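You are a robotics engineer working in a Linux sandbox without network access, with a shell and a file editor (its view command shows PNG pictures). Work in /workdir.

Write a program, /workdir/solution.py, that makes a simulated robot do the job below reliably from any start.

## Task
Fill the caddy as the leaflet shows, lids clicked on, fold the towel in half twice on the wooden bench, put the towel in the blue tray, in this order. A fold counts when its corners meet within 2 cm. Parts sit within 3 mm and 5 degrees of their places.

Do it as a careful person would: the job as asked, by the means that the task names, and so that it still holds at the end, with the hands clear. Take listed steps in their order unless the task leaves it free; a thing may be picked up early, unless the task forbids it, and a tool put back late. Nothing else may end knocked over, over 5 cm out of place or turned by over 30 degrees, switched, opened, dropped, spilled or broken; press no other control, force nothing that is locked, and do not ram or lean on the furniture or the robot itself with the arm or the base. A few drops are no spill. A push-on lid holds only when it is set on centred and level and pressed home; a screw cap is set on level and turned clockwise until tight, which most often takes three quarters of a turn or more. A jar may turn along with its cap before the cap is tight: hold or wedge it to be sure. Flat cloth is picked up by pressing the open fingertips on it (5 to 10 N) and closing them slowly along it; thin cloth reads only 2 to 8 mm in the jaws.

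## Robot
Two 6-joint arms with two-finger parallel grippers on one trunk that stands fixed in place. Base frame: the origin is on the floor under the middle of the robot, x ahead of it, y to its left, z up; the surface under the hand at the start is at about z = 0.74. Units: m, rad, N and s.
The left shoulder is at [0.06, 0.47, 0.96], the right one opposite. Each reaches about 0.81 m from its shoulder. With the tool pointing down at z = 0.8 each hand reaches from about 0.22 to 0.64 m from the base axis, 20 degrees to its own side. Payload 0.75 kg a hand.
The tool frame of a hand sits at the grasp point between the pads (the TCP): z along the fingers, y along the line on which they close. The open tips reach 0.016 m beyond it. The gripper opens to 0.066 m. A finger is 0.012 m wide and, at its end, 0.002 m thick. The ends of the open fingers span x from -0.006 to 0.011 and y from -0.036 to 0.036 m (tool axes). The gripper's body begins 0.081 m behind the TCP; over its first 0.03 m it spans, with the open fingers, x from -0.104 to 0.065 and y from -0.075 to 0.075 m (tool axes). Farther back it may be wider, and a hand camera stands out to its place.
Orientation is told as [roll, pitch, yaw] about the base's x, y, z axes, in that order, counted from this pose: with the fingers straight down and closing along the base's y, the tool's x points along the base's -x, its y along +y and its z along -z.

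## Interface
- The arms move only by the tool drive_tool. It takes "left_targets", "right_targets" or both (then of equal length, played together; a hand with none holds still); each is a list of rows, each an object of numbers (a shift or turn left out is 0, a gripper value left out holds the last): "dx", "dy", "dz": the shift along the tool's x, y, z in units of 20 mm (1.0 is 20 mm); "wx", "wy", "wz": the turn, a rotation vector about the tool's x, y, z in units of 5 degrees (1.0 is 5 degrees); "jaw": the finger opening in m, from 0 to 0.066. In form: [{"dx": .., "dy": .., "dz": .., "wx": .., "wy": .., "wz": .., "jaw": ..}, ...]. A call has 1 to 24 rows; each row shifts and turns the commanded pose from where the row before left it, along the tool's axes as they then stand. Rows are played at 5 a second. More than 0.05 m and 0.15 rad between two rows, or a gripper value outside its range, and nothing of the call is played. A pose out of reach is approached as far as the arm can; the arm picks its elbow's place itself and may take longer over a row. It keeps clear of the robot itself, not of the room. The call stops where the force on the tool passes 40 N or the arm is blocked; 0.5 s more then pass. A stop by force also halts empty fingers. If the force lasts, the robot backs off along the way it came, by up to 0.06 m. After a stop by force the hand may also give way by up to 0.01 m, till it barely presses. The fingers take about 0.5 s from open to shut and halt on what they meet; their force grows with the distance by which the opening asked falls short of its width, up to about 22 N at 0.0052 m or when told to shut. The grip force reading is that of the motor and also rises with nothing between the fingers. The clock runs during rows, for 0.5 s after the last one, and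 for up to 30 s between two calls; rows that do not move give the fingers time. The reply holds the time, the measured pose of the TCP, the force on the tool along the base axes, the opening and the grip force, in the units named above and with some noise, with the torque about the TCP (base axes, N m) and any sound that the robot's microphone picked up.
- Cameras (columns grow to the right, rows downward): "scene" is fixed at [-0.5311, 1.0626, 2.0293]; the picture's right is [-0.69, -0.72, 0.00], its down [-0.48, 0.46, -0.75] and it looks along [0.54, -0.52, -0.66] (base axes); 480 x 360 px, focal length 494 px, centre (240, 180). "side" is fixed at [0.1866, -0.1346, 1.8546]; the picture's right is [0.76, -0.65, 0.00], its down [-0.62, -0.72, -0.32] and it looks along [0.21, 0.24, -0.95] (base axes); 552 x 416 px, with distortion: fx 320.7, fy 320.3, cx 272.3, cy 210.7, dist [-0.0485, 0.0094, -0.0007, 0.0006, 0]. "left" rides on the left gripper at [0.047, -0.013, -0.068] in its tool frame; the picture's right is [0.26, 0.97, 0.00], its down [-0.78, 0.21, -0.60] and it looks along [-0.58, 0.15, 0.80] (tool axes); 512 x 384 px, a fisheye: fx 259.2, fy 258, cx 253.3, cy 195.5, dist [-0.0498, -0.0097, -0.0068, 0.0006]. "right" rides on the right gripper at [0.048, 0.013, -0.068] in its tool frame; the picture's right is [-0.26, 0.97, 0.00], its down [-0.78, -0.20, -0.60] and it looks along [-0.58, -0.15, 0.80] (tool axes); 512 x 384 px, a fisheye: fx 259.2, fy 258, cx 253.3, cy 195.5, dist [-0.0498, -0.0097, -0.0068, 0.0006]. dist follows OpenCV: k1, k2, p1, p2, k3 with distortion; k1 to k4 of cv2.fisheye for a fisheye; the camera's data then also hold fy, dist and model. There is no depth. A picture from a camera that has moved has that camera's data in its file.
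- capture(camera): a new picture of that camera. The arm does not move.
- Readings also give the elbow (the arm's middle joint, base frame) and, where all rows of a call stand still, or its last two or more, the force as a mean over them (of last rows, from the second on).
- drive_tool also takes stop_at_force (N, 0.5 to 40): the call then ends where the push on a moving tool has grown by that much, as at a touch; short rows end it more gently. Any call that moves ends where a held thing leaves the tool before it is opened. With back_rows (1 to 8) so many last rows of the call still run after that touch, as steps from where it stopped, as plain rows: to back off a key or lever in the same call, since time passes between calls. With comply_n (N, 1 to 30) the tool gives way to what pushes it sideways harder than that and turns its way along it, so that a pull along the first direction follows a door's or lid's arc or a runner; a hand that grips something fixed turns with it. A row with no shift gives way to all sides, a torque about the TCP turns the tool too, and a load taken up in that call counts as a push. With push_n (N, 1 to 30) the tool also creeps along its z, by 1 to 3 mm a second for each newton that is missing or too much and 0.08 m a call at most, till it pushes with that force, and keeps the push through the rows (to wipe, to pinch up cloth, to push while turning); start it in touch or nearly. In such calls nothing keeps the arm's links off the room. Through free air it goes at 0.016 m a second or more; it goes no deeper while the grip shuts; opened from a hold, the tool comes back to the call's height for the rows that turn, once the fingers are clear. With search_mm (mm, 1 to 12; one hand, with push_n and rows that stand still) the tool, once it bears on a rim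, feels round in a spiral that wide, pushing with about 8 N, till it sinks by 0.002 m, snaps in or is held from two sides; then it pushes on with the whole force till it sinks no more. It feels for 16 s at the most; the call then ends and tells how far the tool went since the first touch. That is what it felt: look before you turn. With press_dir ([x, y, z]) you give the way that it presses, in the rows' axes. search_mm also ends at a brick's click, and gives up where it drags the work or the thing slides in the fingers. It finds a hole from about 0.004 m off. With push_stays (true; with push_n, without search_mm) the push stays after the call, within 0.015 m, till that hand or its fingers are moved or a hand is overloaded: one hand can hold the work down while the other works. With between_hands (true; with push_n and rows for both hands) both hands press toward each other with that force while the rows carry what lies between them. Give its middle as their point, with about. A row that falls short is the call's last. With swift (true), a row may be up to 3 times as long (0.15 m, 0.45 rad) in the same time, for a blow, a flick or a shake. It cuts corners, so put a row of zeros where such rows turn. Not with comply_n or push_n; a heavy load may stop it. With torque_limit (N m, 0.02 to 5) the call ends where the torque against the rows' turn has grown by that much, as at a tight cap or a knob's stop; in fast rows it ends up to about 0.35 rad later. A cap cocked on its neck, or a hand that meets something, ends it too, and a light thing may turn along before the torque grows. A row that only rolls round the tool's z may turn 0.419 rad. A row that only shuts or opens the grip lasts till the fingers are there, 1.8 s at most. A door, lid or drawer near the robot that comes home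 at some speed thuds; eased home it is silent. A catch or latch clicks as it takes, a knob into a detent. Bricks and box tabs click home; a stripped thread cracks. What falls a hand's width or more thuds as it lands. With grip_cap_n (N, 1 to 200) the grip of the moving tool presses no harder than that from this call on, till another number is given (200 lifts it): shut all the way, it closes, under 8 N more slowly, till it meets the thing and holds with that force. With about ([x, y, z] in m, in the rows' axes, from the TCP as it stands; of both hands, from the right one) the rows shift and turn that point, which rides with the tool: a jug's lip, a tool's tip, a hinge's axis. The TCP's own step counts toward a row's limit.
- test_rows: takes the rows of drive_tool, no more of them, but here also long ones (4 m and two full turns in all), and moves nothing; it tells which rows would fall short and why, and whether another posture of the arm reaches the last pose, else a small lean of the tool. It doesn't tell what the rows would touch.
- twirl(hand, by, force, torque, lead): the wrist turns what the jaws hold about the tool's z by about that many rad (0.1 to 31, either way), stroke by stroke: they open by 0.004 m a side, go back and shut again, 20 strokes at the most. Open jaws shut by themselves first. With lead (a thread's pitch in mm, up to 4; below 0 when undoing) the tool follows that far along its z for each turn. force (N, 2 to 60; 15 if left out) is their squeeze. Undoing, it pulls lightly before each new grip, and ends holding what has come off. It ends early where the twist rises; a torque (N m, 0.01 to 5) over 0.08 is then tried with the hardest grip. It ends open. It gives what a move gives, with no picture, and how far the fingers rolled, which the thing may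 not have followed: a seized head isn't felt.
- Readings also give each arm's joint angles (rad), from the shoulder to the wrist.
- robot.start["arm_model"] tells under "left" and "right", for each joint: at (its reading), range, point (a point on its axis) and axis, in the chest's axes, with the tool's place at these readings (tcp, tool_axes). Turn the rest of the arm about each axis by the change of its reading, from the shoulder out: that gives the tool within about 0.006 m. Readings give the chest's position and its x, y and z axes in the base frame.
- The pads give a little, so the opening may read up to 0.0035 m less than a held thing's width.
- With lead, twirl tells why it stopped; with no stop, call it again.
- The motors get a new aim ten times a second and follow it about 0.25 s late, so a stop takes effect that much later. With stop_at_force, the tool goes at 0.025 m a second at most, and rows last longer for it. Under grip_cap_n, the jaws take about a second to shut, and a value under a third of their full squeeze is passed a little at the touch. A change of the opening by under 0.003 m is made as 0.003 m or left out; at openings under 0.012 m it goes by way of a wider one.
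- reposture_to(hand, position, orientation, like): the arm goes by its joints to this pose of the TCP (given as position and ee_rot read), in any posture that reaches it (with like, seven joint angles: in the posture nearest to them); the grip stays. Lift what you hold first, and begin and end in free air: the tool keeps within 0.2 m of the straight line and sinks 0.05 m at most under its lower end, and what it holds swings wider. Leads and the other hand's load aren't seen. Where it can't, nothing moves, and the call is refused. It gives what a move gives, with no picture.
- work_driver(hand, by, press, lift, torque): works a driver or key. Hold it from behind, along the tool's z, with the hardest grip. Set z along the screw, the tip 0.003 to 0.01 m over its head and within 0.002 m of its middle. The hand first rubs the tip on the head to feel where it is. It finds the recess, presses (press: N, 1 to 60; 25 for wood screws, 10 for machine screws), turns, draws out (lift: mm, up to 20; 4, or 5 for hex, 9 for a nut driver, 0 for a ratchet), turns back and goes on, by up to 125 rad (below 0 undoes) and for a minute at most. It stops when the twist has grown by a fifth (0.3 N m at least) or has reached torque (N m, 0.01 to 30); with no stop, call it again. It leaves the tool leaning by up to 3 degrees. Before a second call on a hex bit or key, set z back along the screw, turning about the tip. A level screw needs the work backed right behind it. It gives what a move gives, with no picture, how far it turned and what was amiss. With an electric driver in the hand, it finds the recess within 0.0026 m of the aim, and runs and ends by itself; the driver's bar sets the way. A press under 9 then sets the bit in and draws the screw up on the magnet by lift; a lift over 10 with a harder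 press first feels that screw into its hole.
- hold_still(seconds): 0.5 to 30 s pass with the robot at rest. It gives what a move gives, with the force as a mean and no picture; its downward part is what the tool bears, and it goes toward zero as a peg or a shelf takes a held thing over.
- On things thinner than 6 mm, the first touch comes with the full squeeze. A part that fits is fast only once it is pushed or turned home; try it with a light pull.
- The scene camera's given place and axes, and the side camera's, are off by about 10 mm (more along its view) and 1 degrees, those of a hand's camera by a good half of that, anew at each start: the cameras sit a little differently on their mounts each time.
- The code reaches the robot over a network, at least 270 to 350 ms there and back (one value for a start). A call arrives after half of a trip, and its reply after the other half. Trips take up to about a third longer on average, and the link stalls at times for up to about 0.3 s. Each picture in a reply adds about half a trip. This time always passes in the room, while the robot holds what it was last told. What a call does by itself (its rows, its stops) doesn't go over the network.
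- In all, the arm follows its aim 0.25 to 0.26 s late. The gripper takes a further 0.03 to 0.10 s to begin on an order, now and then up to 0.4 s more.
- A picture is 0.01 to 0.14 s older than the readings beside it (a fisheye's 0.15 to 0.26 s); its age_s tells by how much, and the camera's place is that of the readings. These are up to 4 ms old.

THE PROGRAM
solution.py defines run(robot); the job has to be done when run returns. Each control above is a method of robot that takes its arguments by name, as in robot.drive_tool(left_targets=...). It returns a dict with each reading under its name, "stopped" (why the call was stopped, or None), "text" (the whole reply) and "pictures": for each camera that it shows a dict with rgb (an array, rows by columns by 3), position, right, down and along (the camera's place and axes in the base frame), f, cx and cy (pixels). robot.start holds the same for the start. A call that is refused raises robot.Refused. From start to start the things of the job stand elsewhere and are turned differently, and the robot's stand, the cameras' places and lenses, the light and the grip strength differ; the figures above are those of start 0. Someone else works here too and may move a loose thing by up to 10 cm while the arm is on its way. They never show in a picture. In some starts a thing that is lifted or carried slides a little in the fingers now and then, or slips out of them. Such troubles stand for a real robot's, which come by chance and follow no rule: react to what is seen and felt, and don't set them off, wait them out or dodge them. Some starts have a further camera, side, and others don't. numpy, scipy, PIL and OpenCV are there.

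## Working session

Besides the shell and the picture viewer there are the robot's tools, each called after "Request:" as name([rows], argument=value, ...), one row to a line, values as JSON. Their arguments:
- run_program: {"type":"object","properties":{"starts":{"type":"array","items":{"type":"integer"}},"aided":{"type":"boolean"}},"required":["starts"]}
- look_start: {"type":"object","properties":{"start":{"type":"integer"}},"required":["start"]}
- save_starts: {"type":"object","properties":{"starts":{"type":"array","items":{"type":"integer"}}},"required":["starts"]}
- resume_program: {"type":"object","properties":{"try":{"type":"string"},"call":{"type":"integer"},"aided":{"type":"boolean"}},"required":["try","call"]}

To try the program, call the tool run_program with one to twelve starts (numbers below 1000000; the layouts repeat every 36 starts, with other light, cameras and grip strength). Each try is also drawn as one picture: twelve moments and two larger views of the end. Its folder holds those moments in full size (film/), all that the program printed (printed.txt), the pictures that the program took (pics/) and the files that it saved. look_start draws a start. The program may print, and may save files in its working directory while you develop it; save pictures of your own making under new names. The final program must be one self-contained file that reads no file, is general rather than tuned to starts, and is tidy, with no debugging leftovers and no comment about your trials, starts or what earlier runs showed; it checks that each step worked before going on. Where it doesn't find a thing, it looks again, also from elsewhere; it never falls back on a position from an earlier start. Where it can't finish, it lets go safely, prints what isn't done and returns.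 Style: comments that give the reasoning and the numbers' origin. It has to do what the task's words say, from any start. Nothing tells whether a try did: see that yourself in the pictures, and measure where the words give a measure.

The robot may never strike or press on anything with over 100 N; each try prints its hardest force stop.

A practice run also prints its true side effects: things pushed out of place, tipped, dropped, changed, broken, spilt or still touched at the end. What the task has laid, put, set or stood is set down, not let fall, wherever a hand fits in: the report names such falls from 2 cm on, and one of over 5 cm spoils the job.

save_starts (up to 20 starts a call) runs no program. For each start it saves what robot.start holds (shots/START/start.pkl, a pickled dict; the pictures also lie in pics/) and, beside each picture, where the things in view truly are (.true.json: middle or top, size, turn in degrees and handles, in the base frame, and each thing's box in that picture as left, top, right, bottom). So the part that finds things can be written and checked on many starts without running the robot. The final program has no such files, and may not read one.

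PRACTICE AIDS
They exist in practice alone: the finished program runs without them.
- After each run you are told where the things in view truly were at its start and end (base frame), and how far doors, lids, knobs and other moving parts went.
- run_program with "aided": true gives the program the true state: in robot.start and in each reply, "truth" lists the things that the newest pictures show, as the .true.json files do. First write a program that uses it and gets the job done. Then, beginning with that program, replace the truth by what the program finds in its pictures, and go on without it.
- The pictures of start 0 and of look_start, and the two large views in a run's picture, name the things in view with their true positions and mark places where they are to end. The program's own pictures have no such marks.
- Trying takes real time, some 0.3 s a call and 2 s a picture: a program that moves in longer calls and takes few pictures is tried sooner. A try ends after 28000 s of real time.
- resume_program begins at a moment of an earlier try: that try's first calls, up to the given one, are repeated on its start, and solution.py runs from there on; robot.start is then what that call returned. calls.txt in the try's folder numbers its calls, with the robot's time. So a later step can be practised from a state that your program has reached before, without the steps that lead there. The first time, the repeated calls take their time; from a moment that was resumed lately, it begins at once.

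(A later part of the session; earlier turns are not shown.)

```bash
cd /workdir; cat src/f_cloth.py src/e_clothsee.py src/d_find.py; cat dev/sol_tw.py; cat dev/sol_all.py; cat dev/x.py; cat dev/pk.py
```

```text
# ---------------------------------------------------------------- handling cloth

AHEAD, LEFT = np.eye(3)[:2]


def tips_at(point, axes):
    """The pose that has the fingertips at this point."""
    return point - axes[:, 2] * TIP, axes


def holding(arm, tips, axes):
    """The pose that has the fingertips at this point, leaned as little as the arm's reach allows."""
    return tips_at(tips, arm.leaned(tips + UP * TIP, axes))


def holds_cloth(*arms):
    return all(arm.opening > 0.0008 for arm in arms)    # a layer reads 1 mm


def carry_cloth(rig, paths):
    if not rig.play(paths):
        raise Trouble('an arm was stopped while it carried the towel')
    if not holds_cloth(*paths):
        raise Trouble('the towel slipped out of the fingers')


def release_cloth(rig, arms, opening=0.024):
    """Opens a little, so that the fingers don't spread the cloth, and draws them out along their length."""
    rig.grip(arms, [opening] * 3)
    rig.play({arm: arm.path((arm.goal[0] - arm.goal[1][:, 2] * 0.06, None), step=0.012, rest=0) for arm in arms})


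def pinch(rig, arms, pose, width, push):
    """Presses the open fingertips down with so many newtons and shuts them slowly.

    pose(arm, height, jaw) is the hand's pose with the tips that far over the bench and that far apart.
    True if every hand has cloth after a short lift; else they let go.
    """
    def sink(height, step):
        return {arm: arm.path(pose(arm, height, width), step=step, jaw=width) for arm in arms}

    def row(arm, jaw, force):
        return *pose(arm, ground[arm], jaw), jaw, force

    ground = dict.fromkeys(arms, 0.0)
    if (rig.play(sink(0.02, 0.015)) and rig.play(sink(0.016, 0.01))
            and rig.play({arm: rows[:-1] + [row(arm, width, max(3.0, push / 2))] * 2 for arm, rows in sink(0, 0.005).items()},
                         free=False)):
        # The cloth's thickness and the height's error are now in the reading: push on from there.
        ground = {arm: arm.position[2] - arm.goal[0][2] for arm in arms}
        rig.play({arm: [row(arm, width, push)] for arm in arms}, free=False)
        if len(arms)==1: rig.robot.tag='touch'; rig.look(arms[0]); show(rig,arms[0],'touch')  #D
        jaws = [*np.arange(width - 0.0035, 0, -0.0035), 0, 0, 0]    # smaller steps than 3 mm are left out
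        for _ in range(3):      # cloth that shifts between the pads can stop the call
            if rig.play({arm: [row(arm, jaw, push) for jaw in jaws] for arm in arms}, free=False):
                break
            jaws = [jaw for jaw in jaws if jaw < max(arm.opening for arm in arms)] + [0]
        if len(arms)==1: rig.robot.tag='shut'; rig.look(arms[0]); show(rig,arms[0],'shut')  #D
        rig.play({arm: [row(arm, 0, push / 2)] + arm.path(pose(arm, ground[arm] + 0.02, 0), step=0.007) for arm in arms})
        print('pinched',[arm.opening for arm in arms])  #D
        if holds_cloth(*arms):
            return True
        rig.play({arm: arm.path(pose(arm, 0.008, 0), step=0.01) for arm in arms})
    release_cloth(rig, arms)
    return False


# ---------------------------------------------------------------- seeing the towel and the tray

TOWEL = np.array([0.32, 0.46])      # spread out, along x and y
TRAY = np.array([0.286, 0.216])     # outside of its rim
TRAY_RIM, TRAY_FLOOR = 0.77, 0.745


class Patch:
    """A level rectangle: its middle, the bearing of its first side, and its size."""

    def __init__(self, middle, bearing, size):
        self.middle, self.bearing, self.size = middle, bearing, np.array(size)
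        self.ways = np.array([along(bearing), along(bearing + 90 * DEG)])

    def grid(self, step):
        first, second = (np.arange(-round(side / step / 2), round(side / step / 2) + 1) * step for side in self.size)
        return self.middle + first[:, None, None] * self.ways[0] + second[:, None] * self.ways[1]

    def holds(self, points, margin):
        return (np.abs((points - self.middle) @ self.ways.T) < self.size / 2 + margin).all(-1)


def tray_evidence(view):
    """1 where the view shows the tray's blue, -1 elsewhere."""
    return np.where((view.tint[..., 0] < -0.36) & (view.tint[..., 1] > 0.6), 1.0, -1.0)


def cloth_evidence(view):
    """1 where the view shows cloth, whose white and red are both bluer than wood; -1 on wood or the tray."""
    red, blue, light = np.moveaxis(view.tint, -1, 0)
    telling = (light > -1.1) | ((light > -2.0) & (blue < -0.25))    # wood in deep shadow is all the yellower
    evidence = np.where(telling, np.clip((blue - 0.17) / 0.1, -1, 1), 0)
    return np.where(tray_evidence(view) > 0, -1, evidence)


def tray_or_cloth_evidence(view):
    return np.maximum(tray_evidence(view), cloth_evidence(view))


def find_patch(views, evidence, guess, slack, swing):
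    """The rectangle near the guess that is best filled with the evidence and best framed by its lack."""
    step, frame = 0.003, 5
    images = [evidence(view) for view in views]
    inner = tuple(np.round(guess.size[::-1] / step).astype(int) // 2 * 2 + 1)
    outer = tuple(side + 2 * frame for side in inner)
    best = None
    for bearing in guess.bearing + np.arange(-swing, swing + 1e-6, 1.5 * DEG):
        points = Patch(guess.middle, bearing, guess.size + 2 * (slack + frame * step)).grid(step)
        votes = np.clip(sum(view.at(points, image) for view, image in zip(views, images)), -1, 1)
        inside, whole = (cv2.boxFilter(votes, -1, box, normalize=False, borderType=cv2.BORDER_CONSTANT)
                         for box in (inner, outer))
        filled = inside / np.prod(inner)
        score = filled - 0.5 * (whole - inside) / (np.prod(outer) - np.prod(inner))
        cell = np.unravel_index(np.argmax(score), score.shape)
        if best is None or score[cell] > best[0]:
            best = score[cell], filled[cell], Patch(points[cell], bearing, guess.size)
    return best[2] if best[1] > 0.45 else None


def cloth_end(view, point, way, expected, slack=0.035):
    """How far the cloth reaches from the point along that way; None unless its edge shows against the ground."""
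    reach = np.arange(expected - slack, expected + slack, 0.001)
    points = point + reach[:, None, None] * way + np.linspace(-0.012, 0.012, 9)[:, None] * np.cross(UP, way)
    profile = view.at(points, cloth_evidence(view)).mean(1)
    drop = np.convolve(profile, np.repeat([-1, 1], 8) / 16, 'valid')     # over 8 mm on either side
    if drop.max() < 0.6:
        return None
    return reach[np.argmax(drop) + 8] - 0.0005


def halfway(view, point, way, length):
    """The point moved along that way to halfway between the cloth's two edges; None if neither shows."""
    ahead, behind = (cloth_end(view, point, sign * way, length / 2) for sign in (1, -1))
    shifts = [sign * (end - length / 2) for sign, end in ((1, ahead), (-1, behind)) if end is not None]
    return point + way * np.mean(shifts) if shifts else None


def same_spot(far_view, point, near_view):
    """Where the near view shows the bit of cloth that the far view shows at this point, by its checks.

    The checks repeat every 40 mm, so the search stays within 16 mm.
    """
    span, size = 16, 0.11
    pattern = []
    for view, side in ((far_view, size), (near_view, size + span / 500)):
        points = Patch(point, 0.0, (side, side)).grid(0.001)
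        cloth = view.at(points, cloth_evidence(view)) > 0.5
        if cloth.mean() < 0.15:
            return None
        red = np.minimum(view.at(points, view.tint[..., 0]), 0.35)
        pattern.append(np.where(cloth, red - red[cloth].mean(), 0).astype(np.float32))
    match = cv2.matchTemplate(pattern[1], pattern[0], cv2.TM_CCORR_NORMED)
    cell = np.array(np.unravel_index(np.argmax(match), match.shape))
    same_spot.debug = match.max(), cell - span  #D
    if match.max() < 0.25 or np.abs(cell - span).max() == span:
        return None
    return point + np.r_[cell - span, 0] / 1000


def cloth_corner(view, guess, bearing, slack, covered=None):
    """The cloth's corner near the guess that points between this bearing and its left; None if none shows.

    Cloth within the patch covered doesn't count, as it may belong to a layer below.
    """
    inner, outer = 22, 10   # mm of cloth within the corner and of wood round it
    points = Patch(at_height(guess, BENCH_Z + 0.002), bearing, [2 * (slack + inner / 1000)] * 2).grid(0.001)
    votes = view.at(points, cloth_evidence(view))
    if covered is not None:
        votes = np.where(covered.holds(points, 0.004), np.minimum(votes, 0), votes)
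    beyond = np.mgrid[-inner:inner + 1, -inner:inner + 1].max(0)
    inside, ring = beyond <= 0, (beyond > 0) & (beyond <= outer)
    kernel = (inside / inside.sum() - ring / ring.sum()) / 2
    score = cv2.matchTemplate(votes.astype(np.float32), kernel.astype(np.float32), cv2.TM_CCORR)
    row, column = np.unravel_index(np.argmax(score), score.shape)
    cloth_corner.q = score.max()  #D
    return points[row + inner, column + inner] if score.max() > 0.6 else None     # a straight edge scores 0.55


def lies_in(view, tray):
    """Whether the view shows a folded towel's worth of cloth in the tray, and next to none round it."""
    points = Patch(tray.middle, tray.bearing, tray.size + 0.08).grid(0.002)
    cloth = view.at(points, cloth_evidence(view)) > 0.5
    inside = tray.holds(points, 0.012)      # what stands up against a wall shows beyond it
    print('in tray',cloth[inside].sum()*0.002**2/(TOWEL.prod()/4),cloth[~inside].sum()/cloth[inside].sum())  #D
    return cloth[inside].sum() * 0.002 ** 2 > 0.6 * TOWEL.prod() / 4 and cloth[~inside].sum() < 0.1 * cloth[inside].sum()


# ---------------------------------------------------------------- finding the rigid things

def likeness(view, solid, feet, bearings):
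    """How well the view's paints match the solid, standing at each of these places: 1.5 at best, 0 if unseen."""
    cos, sin = np.cos(bearings)[:, None], np.sin(bearings)[:, None]
    total = 0.0
    for points, paint, weight in solid.marks():
        x, y, z = points.T
        places = feet[:, None] + np.dstack([x * cos - y * sin, x * sin + y * cos, z + 0 * cos])
        total = total + weight * view.at(places, view.paints[paint]).mean(1)
    return total


def places_round(middle, slack, step):
    xs, ys = (np.arange(-round(side / step), round(side / step) + 1) * step for side in np.broadcast_to(slack, 2))
    return np.array([[x, y, 0] for x in xs for y in ys]) + middle


def settle_on_edges(views, scores, solid, others, slack, swing=0.0):
    """Fits the solid in the two views that match it best. Returns it upright on the bench, or None."""
    fits = [fit(views[i], solid, others, (slack, slack, 0.002), (0.01, 0.01, swing + 1e-4))
            for i in np.argsort(scores)[::-1][:2] if scores[i] > 0.45]
    fits = [found for found, share in fits if share > 0.55]
    settle_on_edges.debug = np.round(scores, 1), len(fits)  #D
    if not fits:
        return None
    return solid.at(at_height(np.mean([found.foot for found in fits], 0), BENCH_Z), about_z(angle_of(fits[0].axes[:, 0])))


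def find_block(views, guess, slack, swing):
    """The caddy or the leaflet, up to so far from the guess and turned by up to so much; or None."""
    for step, twist in ((0.012, 7 * DEG), (0.003, 2 * DEG)):
        feet = places_round(guess.foot, slack, step)
        bearings = angle_of(guess.axes[:, 0]) + np.arange(-round(swing / twist), round(swing / twist) + 1) * twist
        feet, bearings = np.repeat(feet, len(bearings), 0), np.tile(bearings, len(feet))
        scores = np.array([likeness(view, guess, feet, bearings) for view in views])
        best = np.argmax(np.maximum(scores, -0.2).sum(0))
        guess, slack, swing = guess.at(feet[best], about_z(bearings[best])), step, twist
    return settle_on_edges(views, scores[:, best], guess, [], 0.004, 2 * DEG)


def find_part(views, part, others, middle, slack):
    """The part, standing on the bench up to so far from the middle and clear of the other things; or None."""
    feet = places_round(at_height(middle, BENCH_Z), slack, 0.004)
    for other in others:
        feet = feet[other.gap(feet + UP * 0.004) > part.radius - 0.008]
    # Only places where some view shows the body's paint are worth the full test.
    low = feet + UP * min(part.height * 0.7, 0.02)
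    feet = feet[np.any([view.at(low + unit((view.camera.position - low) * [1, 1, 0]) * part.radius * 0.8,
                                view.paints[part.colour]) > 0 for view in views], 0)]
    if not len(feet):
        return None
    scores = []
    for view in views:
        eye = view.camera.position
        score = likeness(view, part, feet, np.arctan2(eye[1] - feet[:, 1], eye[0] - feet[:, 0]))
        scores.append(score * unblocked(feet + UP * part.height / 2, eye, others, 0.0))
    scores = np.array(scores)
    # A view from afar is blurred and its aim less sure, so it counts less.
    nearness = np.array([np.minimum(1, 0.35 / np.linalg.norm(feet - view.camera.position, axis=1)) ** 2 for view in views])
    total = (np.where(scores > 0, scores ** 2, scores) * nearness).sum(0)
    for _ in range(3):
        best = np.argmax(total)
        found = settle_on_edges(views, scores[:, best], part.at(feet[best]), others, 0.003)
        if found and scores[:, best].max() > 0.7:
            return found
        total[np.linalg.norm(feet - feet[best], axis=1) < 0.025] = -np.inf
    return None
exec(open('/workdir/dev/x.py').read())
def run(robot):
    sp=Spy(robot)
    try:
        exec(open('/workdir/dev/var.py').read(),globals())
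        rig=Rig(sp); t=sp.thing('topping caddy')
        caddy=Caddy(at_height(t[0]['centre'],.74),about_z((t[0]['yaw']+90)*DEG))
        try:
            ends,tray=first_fold(rig,caddy)
            packet,true=second_fold(rig,draw_aside(rig,ends,tray))
            put_in_tray(rig,packet,tray); print('DONE',true,sp.last['t'])
        except Trouble as e: print('STOP',e); log_towel(rig,'trouble')
    finally: sp.save()
exec(open('/workdir/dev/x.py').read())
whole=run
def run(robot):
    sp=Spy(robot)
    try: whole(sp)
    finally: sp.save()
# experiment harness: final modules plus logging
import sys,os,glob,pickle; sys.path[:0]=['/workdir/dev']
import numpy as np
np.set_printoptions(precision=4, suppress=True, linewidth=200)
for f in sorted(glob.glob('/workdir/src/[a-z]_*.py')): exec(compile(open(f).read(),f,'exec'),globals())
def startno(): return int(os.getcwd().split('start')[-1].split('_')[0])
class Spy:
    def __init__(s,robot):
        s.r=robot; s.start=robot.start; s.Refused=robot.Refused; s.log=[]; s.pics=[]; s.last=robot.start; s.tag=''; s.truth=robot.start.get('truth')
        sys.stdout=open('out.txt','w',buffering=1)
    def __getattr__(s,name):
        def f(**kw):
            r=getattr(s.r,name)(**kw); s.log.append(dict(name=name,kw=kw,reply={k:v for k,v in r.items() if k!='pictures'})); s.truth=r.get('truth')
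            if 'left_position' in r: s.last=r
            if name=='capture':
                p=dict(r['pictures'][kw['camera']]); p.update(cam=kw['camera'],tag=s.tag,truth=r.get('truth'),reading={k:v for k,v in s.last.items() if k not in('pictures','truth','text')},call=len(s.log)); s.pics.append(p)
            if r.get('stopped'): print(f'[{len(s.log)}] STOPPED',r['stopped'])
            for l in r['text'].split('\n'):
                if 'heard' in l or 'short' in l: print(f'[{len(s.log)}]',l[:200])
            return r
        return f
    def save(s): pickle.dump(dict(start=s.start,log=s.log,pics=s.pics),open('log.pkl','wb'))
    def thing(s,name): return [t for t in s.truth or [] if t['name']==name]
def show(rig,arm,tag=''):
    print(f"[{len(rig.robot.log)}] t={rig.robot.last['t']} {tag} {arm.name[0]} p={arm.position} e={((arm.position-arm.goal[0])*1000).round(1)} eR={np.degrees(turn_of(arm.axes@arm.goal[1].T)).round(1)} F={arm.force} jaw={arm.opening}")
def log_towel(rig,tag,cam='scene'):
    sp=rig.robot; sp.tag=tag; sp.capture(camera=cam); t=sp.thing('towel')
    if not t: print(tag,'towel not seen'); return
    t=t[0]; C=np.array(t['own_corners']); d=lambda i,j:int(1000*np.linalg.norm(C[i]-C[j]))
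    print(f'[{len(sp.log)}]',tag,'corners',(C*1000).round().astype(int).tolist(),'top',t['top_z'],'open',t['lies_open'],'d01',d(0,1),'d23',d(2,3),'d03',d(0,3),'d12',d(1,2),{k:v for k,v in t.items() if k not in('name','centre','corners','own_corners','top_z','lies_open','box')} or ''); return C
def snap(rig,tag,*arms):
    C=log_towel(rig,tag)
    for a in arms: rig.look(a)
    return C
def tell(rig,tag,s,q,T=None):
    T=[t for t in (T or rig.robot.truth or []) if s.name in t['name'] and 'centre' in t]; txt=''
    if T:
        h=getattr(s,'height',0.03 if s.name=='caddy' else 0.265); c=s.world(UP*h/2); t=min(T,key=lambda t:np.linalg.norm(t['centre']-c))
        txt=f"err {((c-t['centre'])*1000).round(1)} true {t['centre']} tilt {t.get('tilt')}"+''.join(f' {k}={v}' for k,v in t.items() if k not in('name','centre','size','yaw','tilt','foot_top_z','box'))
    print(f'[{len(rig.robot.log)}] {tag} {s.name} q={q:.2f} tilt={np.degrees(s.axes[:2,2]).round(1)}',txt)
_look=Rig.look
def _spylook(rig,arm):
    v=_look(rig,arm); P=getattr(rig.robot,'pics',None)
    if isinstance(P,list) and P: P[-1]['view']=dict(wood=v.wood,position=v.camera.position,axes=v.camera.axes,hidden=np.packbits(v.hidden),tool=(v.reading[0],v.axes))
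    return v
Rig.look=_spylook
def view_of(p):
    v=View.__new__(View); d=p['view']; v.rgb=p['rgb']; v.wood=d['wood']; v.hidden=np.unpackbits(d['hidden'])[:384*512].reshape(384,512)>0
    v.camera=Camera(p,d['position'],d['axes']); v.reading=d['tool']; v.axes=d['tool'][1]
    logs=np.log(cv2.GaussianBlur(v.rgb.astype(np.float32),(0,0),0.8)+8)
    v.tint=(np.dstack([logs[...,0]-logs[...,1],logs[...,2]-logs[...,1],logs.mean(-1)])-v.wood).astype(np.float32); return v
import sys,re,glob,numpy as np
# peel summary: static corner drift, corner relative to the tips, result
f=lambda v:','.join(str(int(round(x))) for x in v)
for d in sorted(glob.glob(f'/workdir/runs/{sys.argv[1]}*'),key=lambda d:int(re.search(r'start(\d+)',d)[1])):
    C={};T={};top={};o=d.split('start')[-1]; ex=''
    for l in open(d+'/out.txt'):
        m=re.match(r'\[(\d+)\] (.*) corners (\[\[.*\]\]) top (\S+)',l)
        if m: C[m[2]]=np.array(eval(m[3])); top[m[2]]=float(m[4])*1000-740
        m=re.match(r'tip (.*?) (\[.*?\])',l)
        if m: T[m[1]]=np.array(eval(m[2]))
        if re.search('VAR',l): o+=' '+l.strip()[4:]
        if re.search('STOP|out of reach',l): ex+=' !'+l.strip()[:60]
        if 'four jaw' in l: ex+=' j%.1f'%(1000*float(l.split()[2]))
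    st=lambda t:C[t][2:,:2].mean(0); mv=lambda t:C[t][:2].mean(0)
    if 'fold 1' in C: c=C['fold 1']; o+=f" f1 {f((c[1]-c[0])[:2])} {f((c[2]-c[3])[:2])}"
    tags=[t for t in('p5','p6','p7','fold 2') if t in C]
    if 'drawn' in C: o+=f" st {f(st('drawn'))} "+' '.join(f(st(t)-st('drawn')) for t in tags)
    o+=' len '+' '.join('%.0f'%np.linalg.norm(mv(t)-T[t]) for t in T if t in C)
    for t in('p4','p5'):
        if t in C: o+=f" |{t} {f(mv(t)[:2]-st(t))}"
    for t in('fold 2','in tray'):
        if t in C: c=C[t]; o+=f" |{t} "+' '.join(f((c[i]-c[3])[:2]) for i in range(3))+f" S={max(np.linalg.norm(a-b) for a in c for b in c):.0f} top {top[t]:.0f}"
    print(o+ex[:150])
    if len(sys.argv)>2: print('    ',' | '.join(re.sub(r'\s+',' ',l[5:].strip()) for l in open(d+'/out.txt') if l.startswith('seen')))
```

```bash
cd /workdir; grep -l "LOST" runs/*/out.txt | head -20; for f in $(grep -l "LOST" runs/*/out.txt); do echo == $f; grep -n -B3 -A6 "LOST" $f | cut -c1-260 | head -24; tail -2 $f | cut -c1-200; done; ls runs | wc -l; du -sh runs; df -h . | tail -1
```

```text
runs/031_start0/out.txt
runs/032_start34/out.txt
== runs/031_start0/out.txt
196-   grip miss [4.6 0.3 5.8]
197-set 0.01 -3.3569051061618493
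198-[241] STOPPED stopped in row 6 (left hand): the held thing left the tool; the commanded pose is now the measured one
199:[241] t=412.9 LOST l p=[0.644  0.3547 0.9188] e=[0. 0. 0.] eR=[0. 0. 0.] F=[-8.4  0.5 -0.3] jaw=0.0
200-ASTRAY the shaker lid slipped out of the fingers
201-[257] found caddy q=0.00 tilt=[0. 0.] err [-1.9  1.6  0. ] true [0.378, 0.372, 0.755] tilt 0
202-[257] found leaflet q=0.00 tilt=[0. 0.] 
203-[257] found syrup bottle q=0.00 tilt=[0. 0.] err [-2.3  0.9 -0. ] true [0.411, 0.402, 0.807] tilt 0
204-[257] found oil bottle q=0.00 tilt=[0. 0.] err [-0.6  1.  -0. ] true [0.406, 0.34, 0.807] tilt 0
205-[257] found sugar shaker q=0.00 tilt=[0. 0.] err [-2.2  0.3  0. ] true [0.349, 0.406, 0.78] tilt 0
   press -0.0008 0.0 [ 1.  -0.4 -0.8] [-6.3 -0.9  9.6] 0.0399
[285] after shaker lid q=0.00 tilt=[0. 0.] err [ 1.1 -2.   0.9] true [0.346, 0.343, 0.811] tilt 0
== runs/032_start34/out.txt
259-ASTRAY the caddy has moved
260-[330] STOPPED stopped in row 4 (left hand): the held thing left the tool; the commanded pose is now the measured one
261-[330] heard: thud
262:[330] t=609.3 LOST l p=[0.5583 0.42   1.0418] e=[0. 0. 0.] eR=[0. 0. 0.] F=[ 1.3 -0.3  0.8] jaw=0.0
263-ASTRAY the shaker lid slipped out of the fingers
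264-[337] found caddy q=0.00 tilt=[0. 0.] err [ 5.7 -8.9  0. ] true [0.395, 0.346, 0.755] tilt 0
265-[337] found syrup bottle q=0.00 tilt=[0. 0.] err [ 6.4 -9.1 -0. ] true [0.357, 0.323, 0.807] tilt 0
266-[337] found oil bottle q=0.00 tilt=[0. 0.] err [ 5.6 -8.7 -0. ] true [0.372, 0.383, 0.807] tilt 0
267-[337] found sugar shaker q=0.00 tilt=[0. 0.] err [ 6.8 -8.2  0. ] true [0.417, 0.308, 0.78] tilt 0
268-[337] found cocoa shaker q=0.00 tilt=[0. 0.] err [ 5.9 -7.8  0. ] true [0.432, 0.368, 0.78] tilt 0
   press 0.0036 0.0 [-0.2 -1.7  3.5] [ 4.3  0.3 -2.8] 0.0396
Trouble a part does not go home
314
11G	runs
/dev/vda        252G   14G   68G  17% /
```

```bash
cd /workdir; cat src/c_shapes.py src/b_calib.py
```

```text
# ---------------------------------------------------------------- the rigid things and their edges

class Solid:
    """A rigid thing: the middle of its foot, and its axes with z up through it."""

    def __init__(self, foot, axes=np.eye(3)):
        self.foot, self.axes = np.array(foot, float), axes

    def local(self, points):
        return (points - self.foot) @ self.axes

    def world(self, points):
        return np.asarray(points) @ self.axes.T + self.foot

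    def at(self, foot, axes=None):
        twin = copy.copy(self)
        twin.foot, twin.axes = np.array(foot, float), either(axes, self.axes)
        return twin

    def gap(self, points):
        """About how far these points are from the surface; negative inside."""
        return self.local_gap(self.local(points))


def circle(radius, z, angles):
    """Points of a level circle, and its direction at each."""
    cos, sin, zero = np.cos(angles), np.sin(angles), np.zeros(len(angles))
    return np.c_[radius * cos, radius * sin, zero + z], np.c_[-sin, cos, zero]


def line(start, end, spacing=0.003):
    """Points along a straight edge, and its direction at each."""
    start, end = np.array(start, float), np.array(end, float)
    count = max(1, round(np.linalg.norm(end - start) / spacing))
    return start + (end - start) * (np.arange(count)[:, None] + 0.5) / count, np.tile(unit(end - start), (count, 1))


# Outlines from the foot up: height and radius (mm), and the paint from there on. Fitted to close-up pictures.
BOTTLE = [(0, 18.5, 'body'), (1.5, 20, 'body'), (51, 20, 'white'), (73.3, 20, 'body'), (78, 20, 'body'),
          (84, 18.7, 'body'), (89.2, 15.7, 'body'), (89.3, 11.9, 'white'), (100.5, 11.9, 'white'), (100.6, 5, 'white'),
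          (118, 2, 'white')]
SHAKER = [(0, 18, 'body'), (2, 20, 'body'), (28.5, 20, 'white'), (51, 20, 'body'), (55, 20, 'body'), (56, 19, 'body'),
          (56.1, 16.7, 'white'), (62.5, 16.7, 'white'), (64, 15.2, 'white')]
BOTTLE_LID = [(0, 15.05, 'body'), (33.2, 15.05, 'body'), (33.7, 14.55, 'body')]
SHAKER_LID = [(0, 20.3, 'body'), (12.9, 20.3, 'body'), (14.4, 18.8, 'body')]


class Part(Solid):
    """A bottle, shaker or lid: a turned shape."""

    def __init__(self, name, outline, colour):
        super().__init__([0, 0, BENCH_Z])
        self.name, self.colour = name, colour
        self.levels, self.radii = np.array([row[:2] for row in outline], float).T / 1000
        self.paints = [colour if row[2] == 'body' else row[2] for row in outline]
        self.height, self.radius = self.levels[-1], self.radii.max()
        self.slopes = np.diff(self.radii) / np.diff(self.levels)

    def local_gap(self, points):
        radius, z = np.hypot(points[..., 0], points[..., 1])[..., None], points[..., 2:]
        within = np.clip(z, self.levels[:-1], self.levels[1:])
        out = radius - self.radii[:-1] - self.slopes * (within - self.levels[:-1])
        return np.where(within == z, out / np.hypot(1, self.slopes), np.hypot(np.maximum(out, 0), z - within)).min(-1)

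    def edges(self, eye):
        """The outline as seen from the eye, and the borders between paints (all in the part's axes)."""
        distance, bearing = math.hypot(*eye[:2]), angle_of(eye)
        # A stretch faces the eye at those angles from the eye's bearing whose cosine is over this limit.
        limits = (self.radii[:-1] + self.slopes * (eye[2] - self.levels[:-1])) / distance
        found = []
        for k in np.flatnonzero((np.abs(limits) < 1) & (np.diff(self.levels) > 0.002)):
            for angle in bearing + np.array([-1, 1]) * math.acos(limits[k]):
                found.append(line(*(along(angle) * self.radii[i] + UP * self.levels[i] for i in (k, k + 1))))
        limits = np.r_[np.sign(eye[2]) * 2, limits, np.sign(self.height - eye[2]) * 2]    # with the foot and the top
        for k, (z, radius) in enumerate(zip(self.levels, self.radii)):
            angles = np.linspace(-math.pi, math.pi, max(4, round(radius * 2100)), endpoint=False)
            below, above = np.cos(angles) > limits[k], np.cos(angles) > limits[k + 1]
            shown = (below != above) | (below & (k > 0 and self.paints[k] != self.paints[k - 1]))
            found.append(circle(radius, z, bearing + angles[shown]))
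        return found

    def hull(self):
        """Points all over its outside."""
        levels = np.unique(np.r_[self.levels, np.arange(0, self.height, 0.015)])
        return np.vstack([circle(np.interp(z, self.levels, self.radii), z, np.arange(16) * 22.5 * DEG)[0] for z in levels])

    def marks(self):
        """Points that show a paint (weight above 0) or must not, with the x axis towards the eye."""
        near, sides = np.array([-38, 0, 38]) * DEG, np.array([-90, 90]) * DEG
        inside, outside = [], [(circle(self.radius + 0.006, 0, np.zeros(1))[0], self.colour)]
        for k in np.flatnonzero((np.diff(self.levels) > 0.009) & (self.radii[1:] > 0.01)):
            for z in np.linspace(self.levels[k], self.levels[k + 1], 5)[[1, 3]]:
                inside.append((circle(self.radii[k], z, near)[0], self.paints[k]))
                outside.append((circle(self.radii[k] + 0.006, z, sides)[0], self.paints[k]))
        if self.radii[-1] > 0.01:
            inside.append((circle(self.radii[-1] * 0.7, self.height, np.arange(6) * 60 * DEG)[0], self.paints[-1]))
            outside.append((circle(self.radius + 0.006, self.height, np.array([130, 180, 230]) * DEG)[0], self.paints[-1]))
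        return [(points, paint, weight * len(points) / sum(len(mark[0]) for mark in marks))
                for marks, weight in ((inside, 1.0), (outside, -0.5)) for points, paint in marks]


class Caddy(Solid):
    """A block with four holes. Its x axis points away from the side that has the label."""
    HALF, TOP, FLOOR, PITCH, HOLE = 0.066, 0.030, 0.008, 0.031, 0.021
    HOLES = np.array([[1, 1, 0], [1, -1, 0], [-1, 1, 0], [-1, -1, 0]]) * PITCH + UP * FLOOR
    LABEL = np.array([-HALF, 0.043, 0.0255])    # its upper left corner; it is 17 mm high
    name = 'caddy'

    def local_gap(self, points):
        x, y, z = np.abs(points[..., 0]), np.abs(points[..., 1]), points[..., 2]
        block = np.maximum(np.maximum(x, y) - self.HALF, z - self.TOP)
        return np.maximum(block, np.minimum(self.HOLE - np.hypot(x - self.PITCH, y - self.PITCH), z - self.FLOOR))

    def edges(self, eye):
        found = []
        for quarter in range(4):
            way, other = along(quarter * 90 * DEG), along((quarter + 1) * 90 * DEG)
            middle = way * self.HALF + UP * self.TOP
            facing = unit(eye - middle) @ way
            if facing < 0 or quarter != 2:
                found.append(line(middle - other * 0.054, middle + other * 0.054, 0.004))     # the corners are rounded
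            elif facing > 0.2:      # the label's upper border outshines the edge above it
                found.append(line(self.LABEL, self.LABEL * [1, -1, 1], 0.004))
            points, ways = circle(self.HOLE, self.TOP, np.arange(0, 360, 10) * DEG)
            found.append((points + (way + other) * self.PITCH, ways))
        return found

    def hull(self):
        return np.mgrid[-self.HALF:self.HALF:12j, -self.HALF:self.HALF:12j, self.TOP:1].reshape(3, -1).T

    def marks(self):
        def square(half, z):
            return np.array([about_z(quarter * 90 * DEG) @ [half, y, z] for quarter in range(4) for y in (-0.04, 0, 0.04)])
        holes = np.vstack([circle(0.015, self.TOP - self.FLOOR, np.arange(5) * 72 * DEG)[0] + hole for hole in self.HOLES])
        top = np.vstack([square(0.059, self.TOP), square(0.0, self.TOP)])
        return [(top, 'caddy', 0.7), (top, 'hollow', -0.25), (holes, 'hollow', 0.3), (square(0.075, self.TOP), 'caddy', -0.25)]


class FilledCaddy(Caddy):
    """The caddy and the parts that stand in it, which are given in its axes, as one thing."""

    def __init__(self, caddy, inside):
        super().__init__(caddy.foot, caddy.axes)
        self.inside = inside

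    def local_gap(self, points):
        return np.min([super().local_gap(points), *(part.gap(points) for part in self.inside)], 0)

    def edges(self, eye):
        return super().edges(eye) + [(part.world(points), ways) for part in self.inside
                                     for points, ways in part.edges(part.local(eye))]

    def hull(self):
        return np.vstack([super().hull(), *(part.world(part.hull()) for part in self.inside)])

    def pieces(self):
        """The bare caddy and then each part, where they stand."""
        return [Caddy(self.foot, self.axes), *(part.at(self.world(part.foot), self.axes) for part in self.inside)]


class Leaflet(Solid):
    """A sheet that stands like a tent, its ridge along y."""
    DEPTH, HALF, HEIGHT = 0.0965, 0.21, 0.265
    name = 'leaflet'

    def local_gap(self, points):
        slope = unit(np.array([self.HEIGHT, self.DEPTH]))
        roof = (np.abs(points[..., 0]) - self.DEPTH) * slope[0] + points[..., 2] * slope[1]
        return np.maximum(np.maximum(roof, points[..., 2] - self.HEIGHT), np.abs(points[..., 1]) - self.HALF)

    def front(self, y, share):
        return [self.DEPTH * (share - 1), y, self.HEIGHT * share]

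    def edges(self, eye):
        corners = [self.front(side * self.HALF, share) for side, share in ((1, 1), (1, 0), (-1, 0), (-1, 1))]
        return [line(a, b, 0.01) for a, b in zip(corners, corners[1:])]

    def hull(self):
        front = np.array([self.front(y, share) for y in np.linspace(-1, 1, 15) * self.HALF for share in np.linspace(0, 1, 24)])
        return np.vstack([front, front * [-1, 1, 1]])

    def marks(self):
        ends, across = (-self.HALF, self.HALF), np.linspace(-0.19, 0.19, 9)
        paper = ([self.front(y * 0.96, share) for y in ends for share in (0.05, 0.15, 0.3, 0.5, 0.7, 0.9)]
                 + [self.front(y, share) for y in across for share in (0.04, 0.5)])
        bench = [[x, y * 1.07, 0] for y in ends for x in np.linspace(-0.1, 0, 5)] + [[-0.108, y, 0] for y in across]
        return [(np.array(paper), 'white', 0.5), (np.array(paper), 'wood', -0.5), (np.array(bench), 'wood', 0.5)]


def unblocked(points, eye, solids, margin):
    """Which of the points the eye sees past these solids, each taken as so much larger."""
    reach = np.geomspace(0.002, 0.25, 40)[:, None]
    rays = points[:, None] + unit(eye - points)[:, None] * reach
    clear = np.ones(len(points), bool)
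    for solid in solids:
        clear &= solid.gap(rays).min(1) > margin
    return clear


def shown_edges(view, solid, others):
    """The solid's edge points that the view shows, as pixels, their normals and the points themselves."""
    camera = view.camera
    points, ways = (np.vstack(column) for column in zip(*solid.edges(solid.local(camera.position))))
    points, ways = solid.world(points), ways @ solid.axes.T
    pixels = camera.project(points)
    shown = sample(view.clear, pixels, cv2.BORDER_CONSTANT) > 0.99
    shown[shown] = (unblocked(points[shown], camera.position, [solid], -0.0002)
                    & unblocked(points[shown], camera.position, others, 0.0015))
    normals = unit(camera.project(points + ways * 1e-4) - pixels)[:, ::-1] * [1, -1]
    return pixels[shown], normals[shown], points[shown]


def fit(view, solid, others, shift, twist, axes=np.eye(3), pivot=None):
    """The solid moved so that its edges lie on those of the picture, and the share of them that then do.

    shift and twist tell how far off its place (m) and turn (rad) may be, along and about the given axes.
    """
    spread = np.r_[shift, twist]
    pivot = solid.foot if pivot is None else pivot

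    def moved(x):
        rotation = turn(axes @ (x[3:] * spread[3:]))
        return solid.at(pivot + axes @ (x[:3] * spread[:3]) + rotation @ (solid.foot - pivot), rotation @ solid.axes)

    def linearised(x):
        pixels, normals, points = shown_edges(view, moved(x), others)
        steps = np.concatenate([np.tile(axes.T[:, None], (1, len(points), 1)), np.cross(axes.T[:, None], points - pivot)])
        return pixels, normals, (view.camera.project(points + steps * 1e-4) - pixels) * (spread / 1e-4)[:, None, None]

    pixels, normals, slopes = linearised(np.zeros(6))
    if len(pixels) < 20:
        return solid, 0.0
    # First many random poses, to find the one that has the most contrast across its edges.
    x = np.zeros(6)
    for scale in (1.0, 0.3):
        tries = x + np.random.default_rng(0).normal(size=(1500, 6)) * scale
        tensor = sample(view.contrast, pixels + np.einsum('tk,kni->tni', tries, slopes))
        across = np.einsum('tnk,nk->tn', tensor, normals[:, [0, 0, 1]] * normals[:, [0, 1, 1]] * [1, 2, 1])
        x = tries[np.argmax(np.sqrt(np.maximum(across, 0)).mean(1) * (1 - 0.004 * (tries ** 2).sum(1)))]
    # Then each point goes to the steepest change of colour near it.
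    for span in (3.0, 2.0, 1.5, 1.5):
        pixels, normals, slopes = linearised(x)
        if len(pixels) < 20:
            return solid, 0.0
        steps = np.arange(-span - 1.25, span + 1.26, 0.25)
        profile = sample(view.smooth, pixels[:, None] + normals[:, None] * steps[:, None])
        change = np.linalg.norm(profile[:, 8:] - profile[:, :-8], axis=-1)
        peak = np.argmax(change[:, 1:-1], 1) + 1
        before, top, after = (change[np.arange(len(peak)), peak + k] for k in (-1, 0, 1))
        misses = steps[4:-4][peak] + 0.125 * np.clip((after - before) / (2 * top - before - after + 1e-6), -1, 1)
        sure = (top >= before) & (top >= after) & (top > 5)
        matrix, step = np.einsum('kni,ni->nk', slopes, normals), np.zeros(6)
        for _ in range(4):      # neighbouring points err alike, so all together count as 40
            weights = sure * np.minimum(top / 20, 1) / (1 + ((misses - matrix @ step) / (span / 3)) ** 2)
            weights = weights * min(1, 40 / len(pixels)) / 0.4 ** 2
            step = np.linalg.solve(matrix.T * weights @ matrix + np.eye(6), matrix.T * weights @ misses - x)
        x = x + step
    fit.debug = pixels, normals, misses - matrix @ step, sure, x  #D
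    return moved(x), np.mean(sure & (np.abs(misses - matrix @ step) < 0.8))


# ---------------------------------------------------------------- calibration on the bench's edges

# The bench top measures 0.68 by 1.30 m and stands square to the robot, its middle within 0.1 m of the place below.
BENCH_HALF = np.array([0.34, 0.65, 0])
BENCH_MIDDLE = np.array([0.56, 0.03, BENCH_Z])
OUTWARD = np.array([[-1.0, 0, 0], [0, 1, 0], [0, -1, 0]])    # its back edge lies in shadow


def bench_edges(view):
    """For each edge of the bench that the view shows: its outward way and pixels along it."""
    wood = grow(grow(view.is_wood(), -2), 2)
    inner = np.argwhere(grow(wood, -2))[::23, ::-1]
    rim = np.argwhere(wood & ~grow(wood, -1) & ~grow(view.hidden, 4))[:, ::-1]
    rim = rim[(rim > 5).all(1) & (rim < np.array(wood.shape[::-1]) - 6).all(1)]
    rim, inner = (pixels[view.camera.rays(pixels)[:, 2] < -0.3] for pixels in (rim, inner))
    rim_rays, inner_rays, places = view.camera.rays(rim), view.camera.rays(inner), view.camera.on_plane(rim)
    slack = 0.11 + 0.4 * np.linalg.norm(places - view.camera.position, axis=1) ** 2   # 6 degrees, seen aslant
    smooth = cv2.GaussianBlur(view.rgb.astype(np.float32), (0, 0), 0.8)
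    pick = np.random.default_rng(0)
    for outward in OUTWARD:
        near = np.flatnonzero(np.abs((places - BENCH_MIDDLE) @ outward - BENCH_HALF @ np.abs(outward)) < slack)
        if len(near) < 60:
            continue
        # A straight edge and the camera span a plane. Try those through pairs of rim pixels: the bench's
        # edge runs about the right way, has many rim pixels on it and next to no wood beyond it.
        normals = unit(np.cross(*rim_rays[pick.choice(near, (2, 800))]))
        normals *= np.sign(normals @ outward)[:, None]
        square = unit(normals * [1, 1, 0]) @ outward > math.cos(16 * DEG)
        on = np.abs(normals @ rim_rays[near].T) < 0.005
        score = on.sum(1) * square * ((normals @ inner_rays.T > 0.01).mean(1) < 0.01)
        if score.max() < 60:
            continue
        chosen = near[on[np.argmax(score)]]
        chosen = chosen[np.argsort(places[chosen] @ np.cross(outward, UP))]
        chosen = chosen[np.linspace(0, len(chosen) - 1, 16).astype(int)]
        # The mask ends a little early, as colours blur: go on to the steepest change.
        across = unit(view.camera.project(view.camera.position + rim_rays[chosen] + normals[np.argmax(score)] * 0.01)
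                      - rim[chosen])
        steps = np.arange(-2, 4.6, 0.25)
        profile = sample(smooth, rim[chosen, None] + across[:, None] * steps[:, None])
        change = np.linalg.norm(profile[:, 4:] - profile[:, :-4], axis=-1)
        yield outward, rim[chosen] + across * steps[2:-2][np.argmax(change, 1), None]


def calibrate(views):
    """Finds each arm's wrist error from views of the bench's edges. Returns the bench's middle."""
    arms = list(dict.fromkeys(view.arm for view in views))
    whose = [arms.index(view.arm) for view in views]
    seen = [(i, outward, ray) for i, view in enumerate(views)
            for outward, pixels in bench_edges(view) for ray in view.arm.mount.rays(pixels)]
    index, outward, rays = (np.array(column) for column in zip(*seen))
    spins = np.array([view.arm.wrist_axes(view.joints) for view in views])
    positions, readings = (np.array([view.reading[k] for view in views]) for k in (0, 1))
    mounts = np.array([view.arm.mount.position for view in views])
    size = 2 + 6 * len(arms)

    # The unknowns count in their expected sizes: the bench's place 0.1 m, wrist offsets 3 degrees,
    # the mount's turn 0.5 degrees, and a single view's own error 0.6 degrees and 2 mm.
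    def unpack(x):
        per_arm, per_view = x[2:size].reshape(-1, 6), x[size:].reshape(-1, 6)
        return (BENCH_MIDDLE + np.r_[x[:2], 0] * 0.1, per_arm[:, :3] * 3 * DEG, per_arm[:, 3:] * 0.5 * DEG,
                per_view[:, :3] * 0.6 * DEG, per_view[:, 3:] * 0.002)

    def tool_turns(wrists, strays):
        first, second, third = (turns(spins[:, k] * wrists[whose, k, None]) for k in range(3))
        return turns(strays) @ first @ second @ third @ readings

    def residuals(x):
        middle, wrists, twists, strays, shifts = unpack(x)
        axes = tool_turns(wrists, strays)
        eyes = (positions + shifts + np.einsum('nij,nj->ni', axes, mounts))[index]
        gap = ((middle - eyes) * outward).sum(1) + np.abs(outward) @ BENCH_HALF
        normals = unit(outward * (eyes[:, 2:] - BENCH_Z) + UP * gap[:, None])
        miss = np.einsum('nij,nj,ni->n', (axes @ turns(twists)[whose])[index], rays, normals) / 0.004
        return np.r_[x, miss / (1 + (miss / limit) ** 2) ** 0.45]

    x = np.zeros(size + 6 * len(views))
    for limit in (30, 6, 2):    # pixels; ever less weight for what lies far off
        x = least_squares(residuals, x, method='lm', ftol=1e-3).x
    middle, wrists, twists, strays, _ = unpack(x)
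    for arm, wrist, twist in zip(arms, wrists, twists):
        arm.wrist_error, arm.mount = wrist, arm.mount.moved(twist=twist)
        arm.wood = np.median([view.wood for view in views if view.arm is arm], 0)
        arm.goal = arm.position, arm.axes
    for view, axes in zip(views, tool_turns(wrists, strays)):
        view.place(axes)
    calibrate.debug = x[size:].reshape(-1, 6), residuals(x)[len(x):], index, outward, twists  #D
    return middle


# Where the left hand looks from (the right one mirrors it): place, yaw and lean. Between them they show
# the whole working area and two edges of the bench, with each wrist joint turned differently.
LOOKOUTS = [((0.30, 0.22, 1.06), -10, -10), ((0.32, 0.38, 1.02), -40, 0), ((0.47, 0.28, 1.03), -100, 0)]


def survey(rig, shift=(0, 0, 0)):
    """Looks over the bench with both hands and calibrates them on the way. Returns the views."""
    views = []
    for place, yaw, lean in LOOKOUTS:
        rig.play({arm: arm.path((np.add(place, shift) * [1, arm.side, 1], tool_axes(yaw * DEG * arm.side, lean * DEG)),
                                jaw=OPEN, rest=2) for arm in rig.arms})
        rig.robot.tag='cal'  #D
        views += [rig.look(arm) for arm in rig.arms]
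    rig.bench = calibrate(views)
    return views
```

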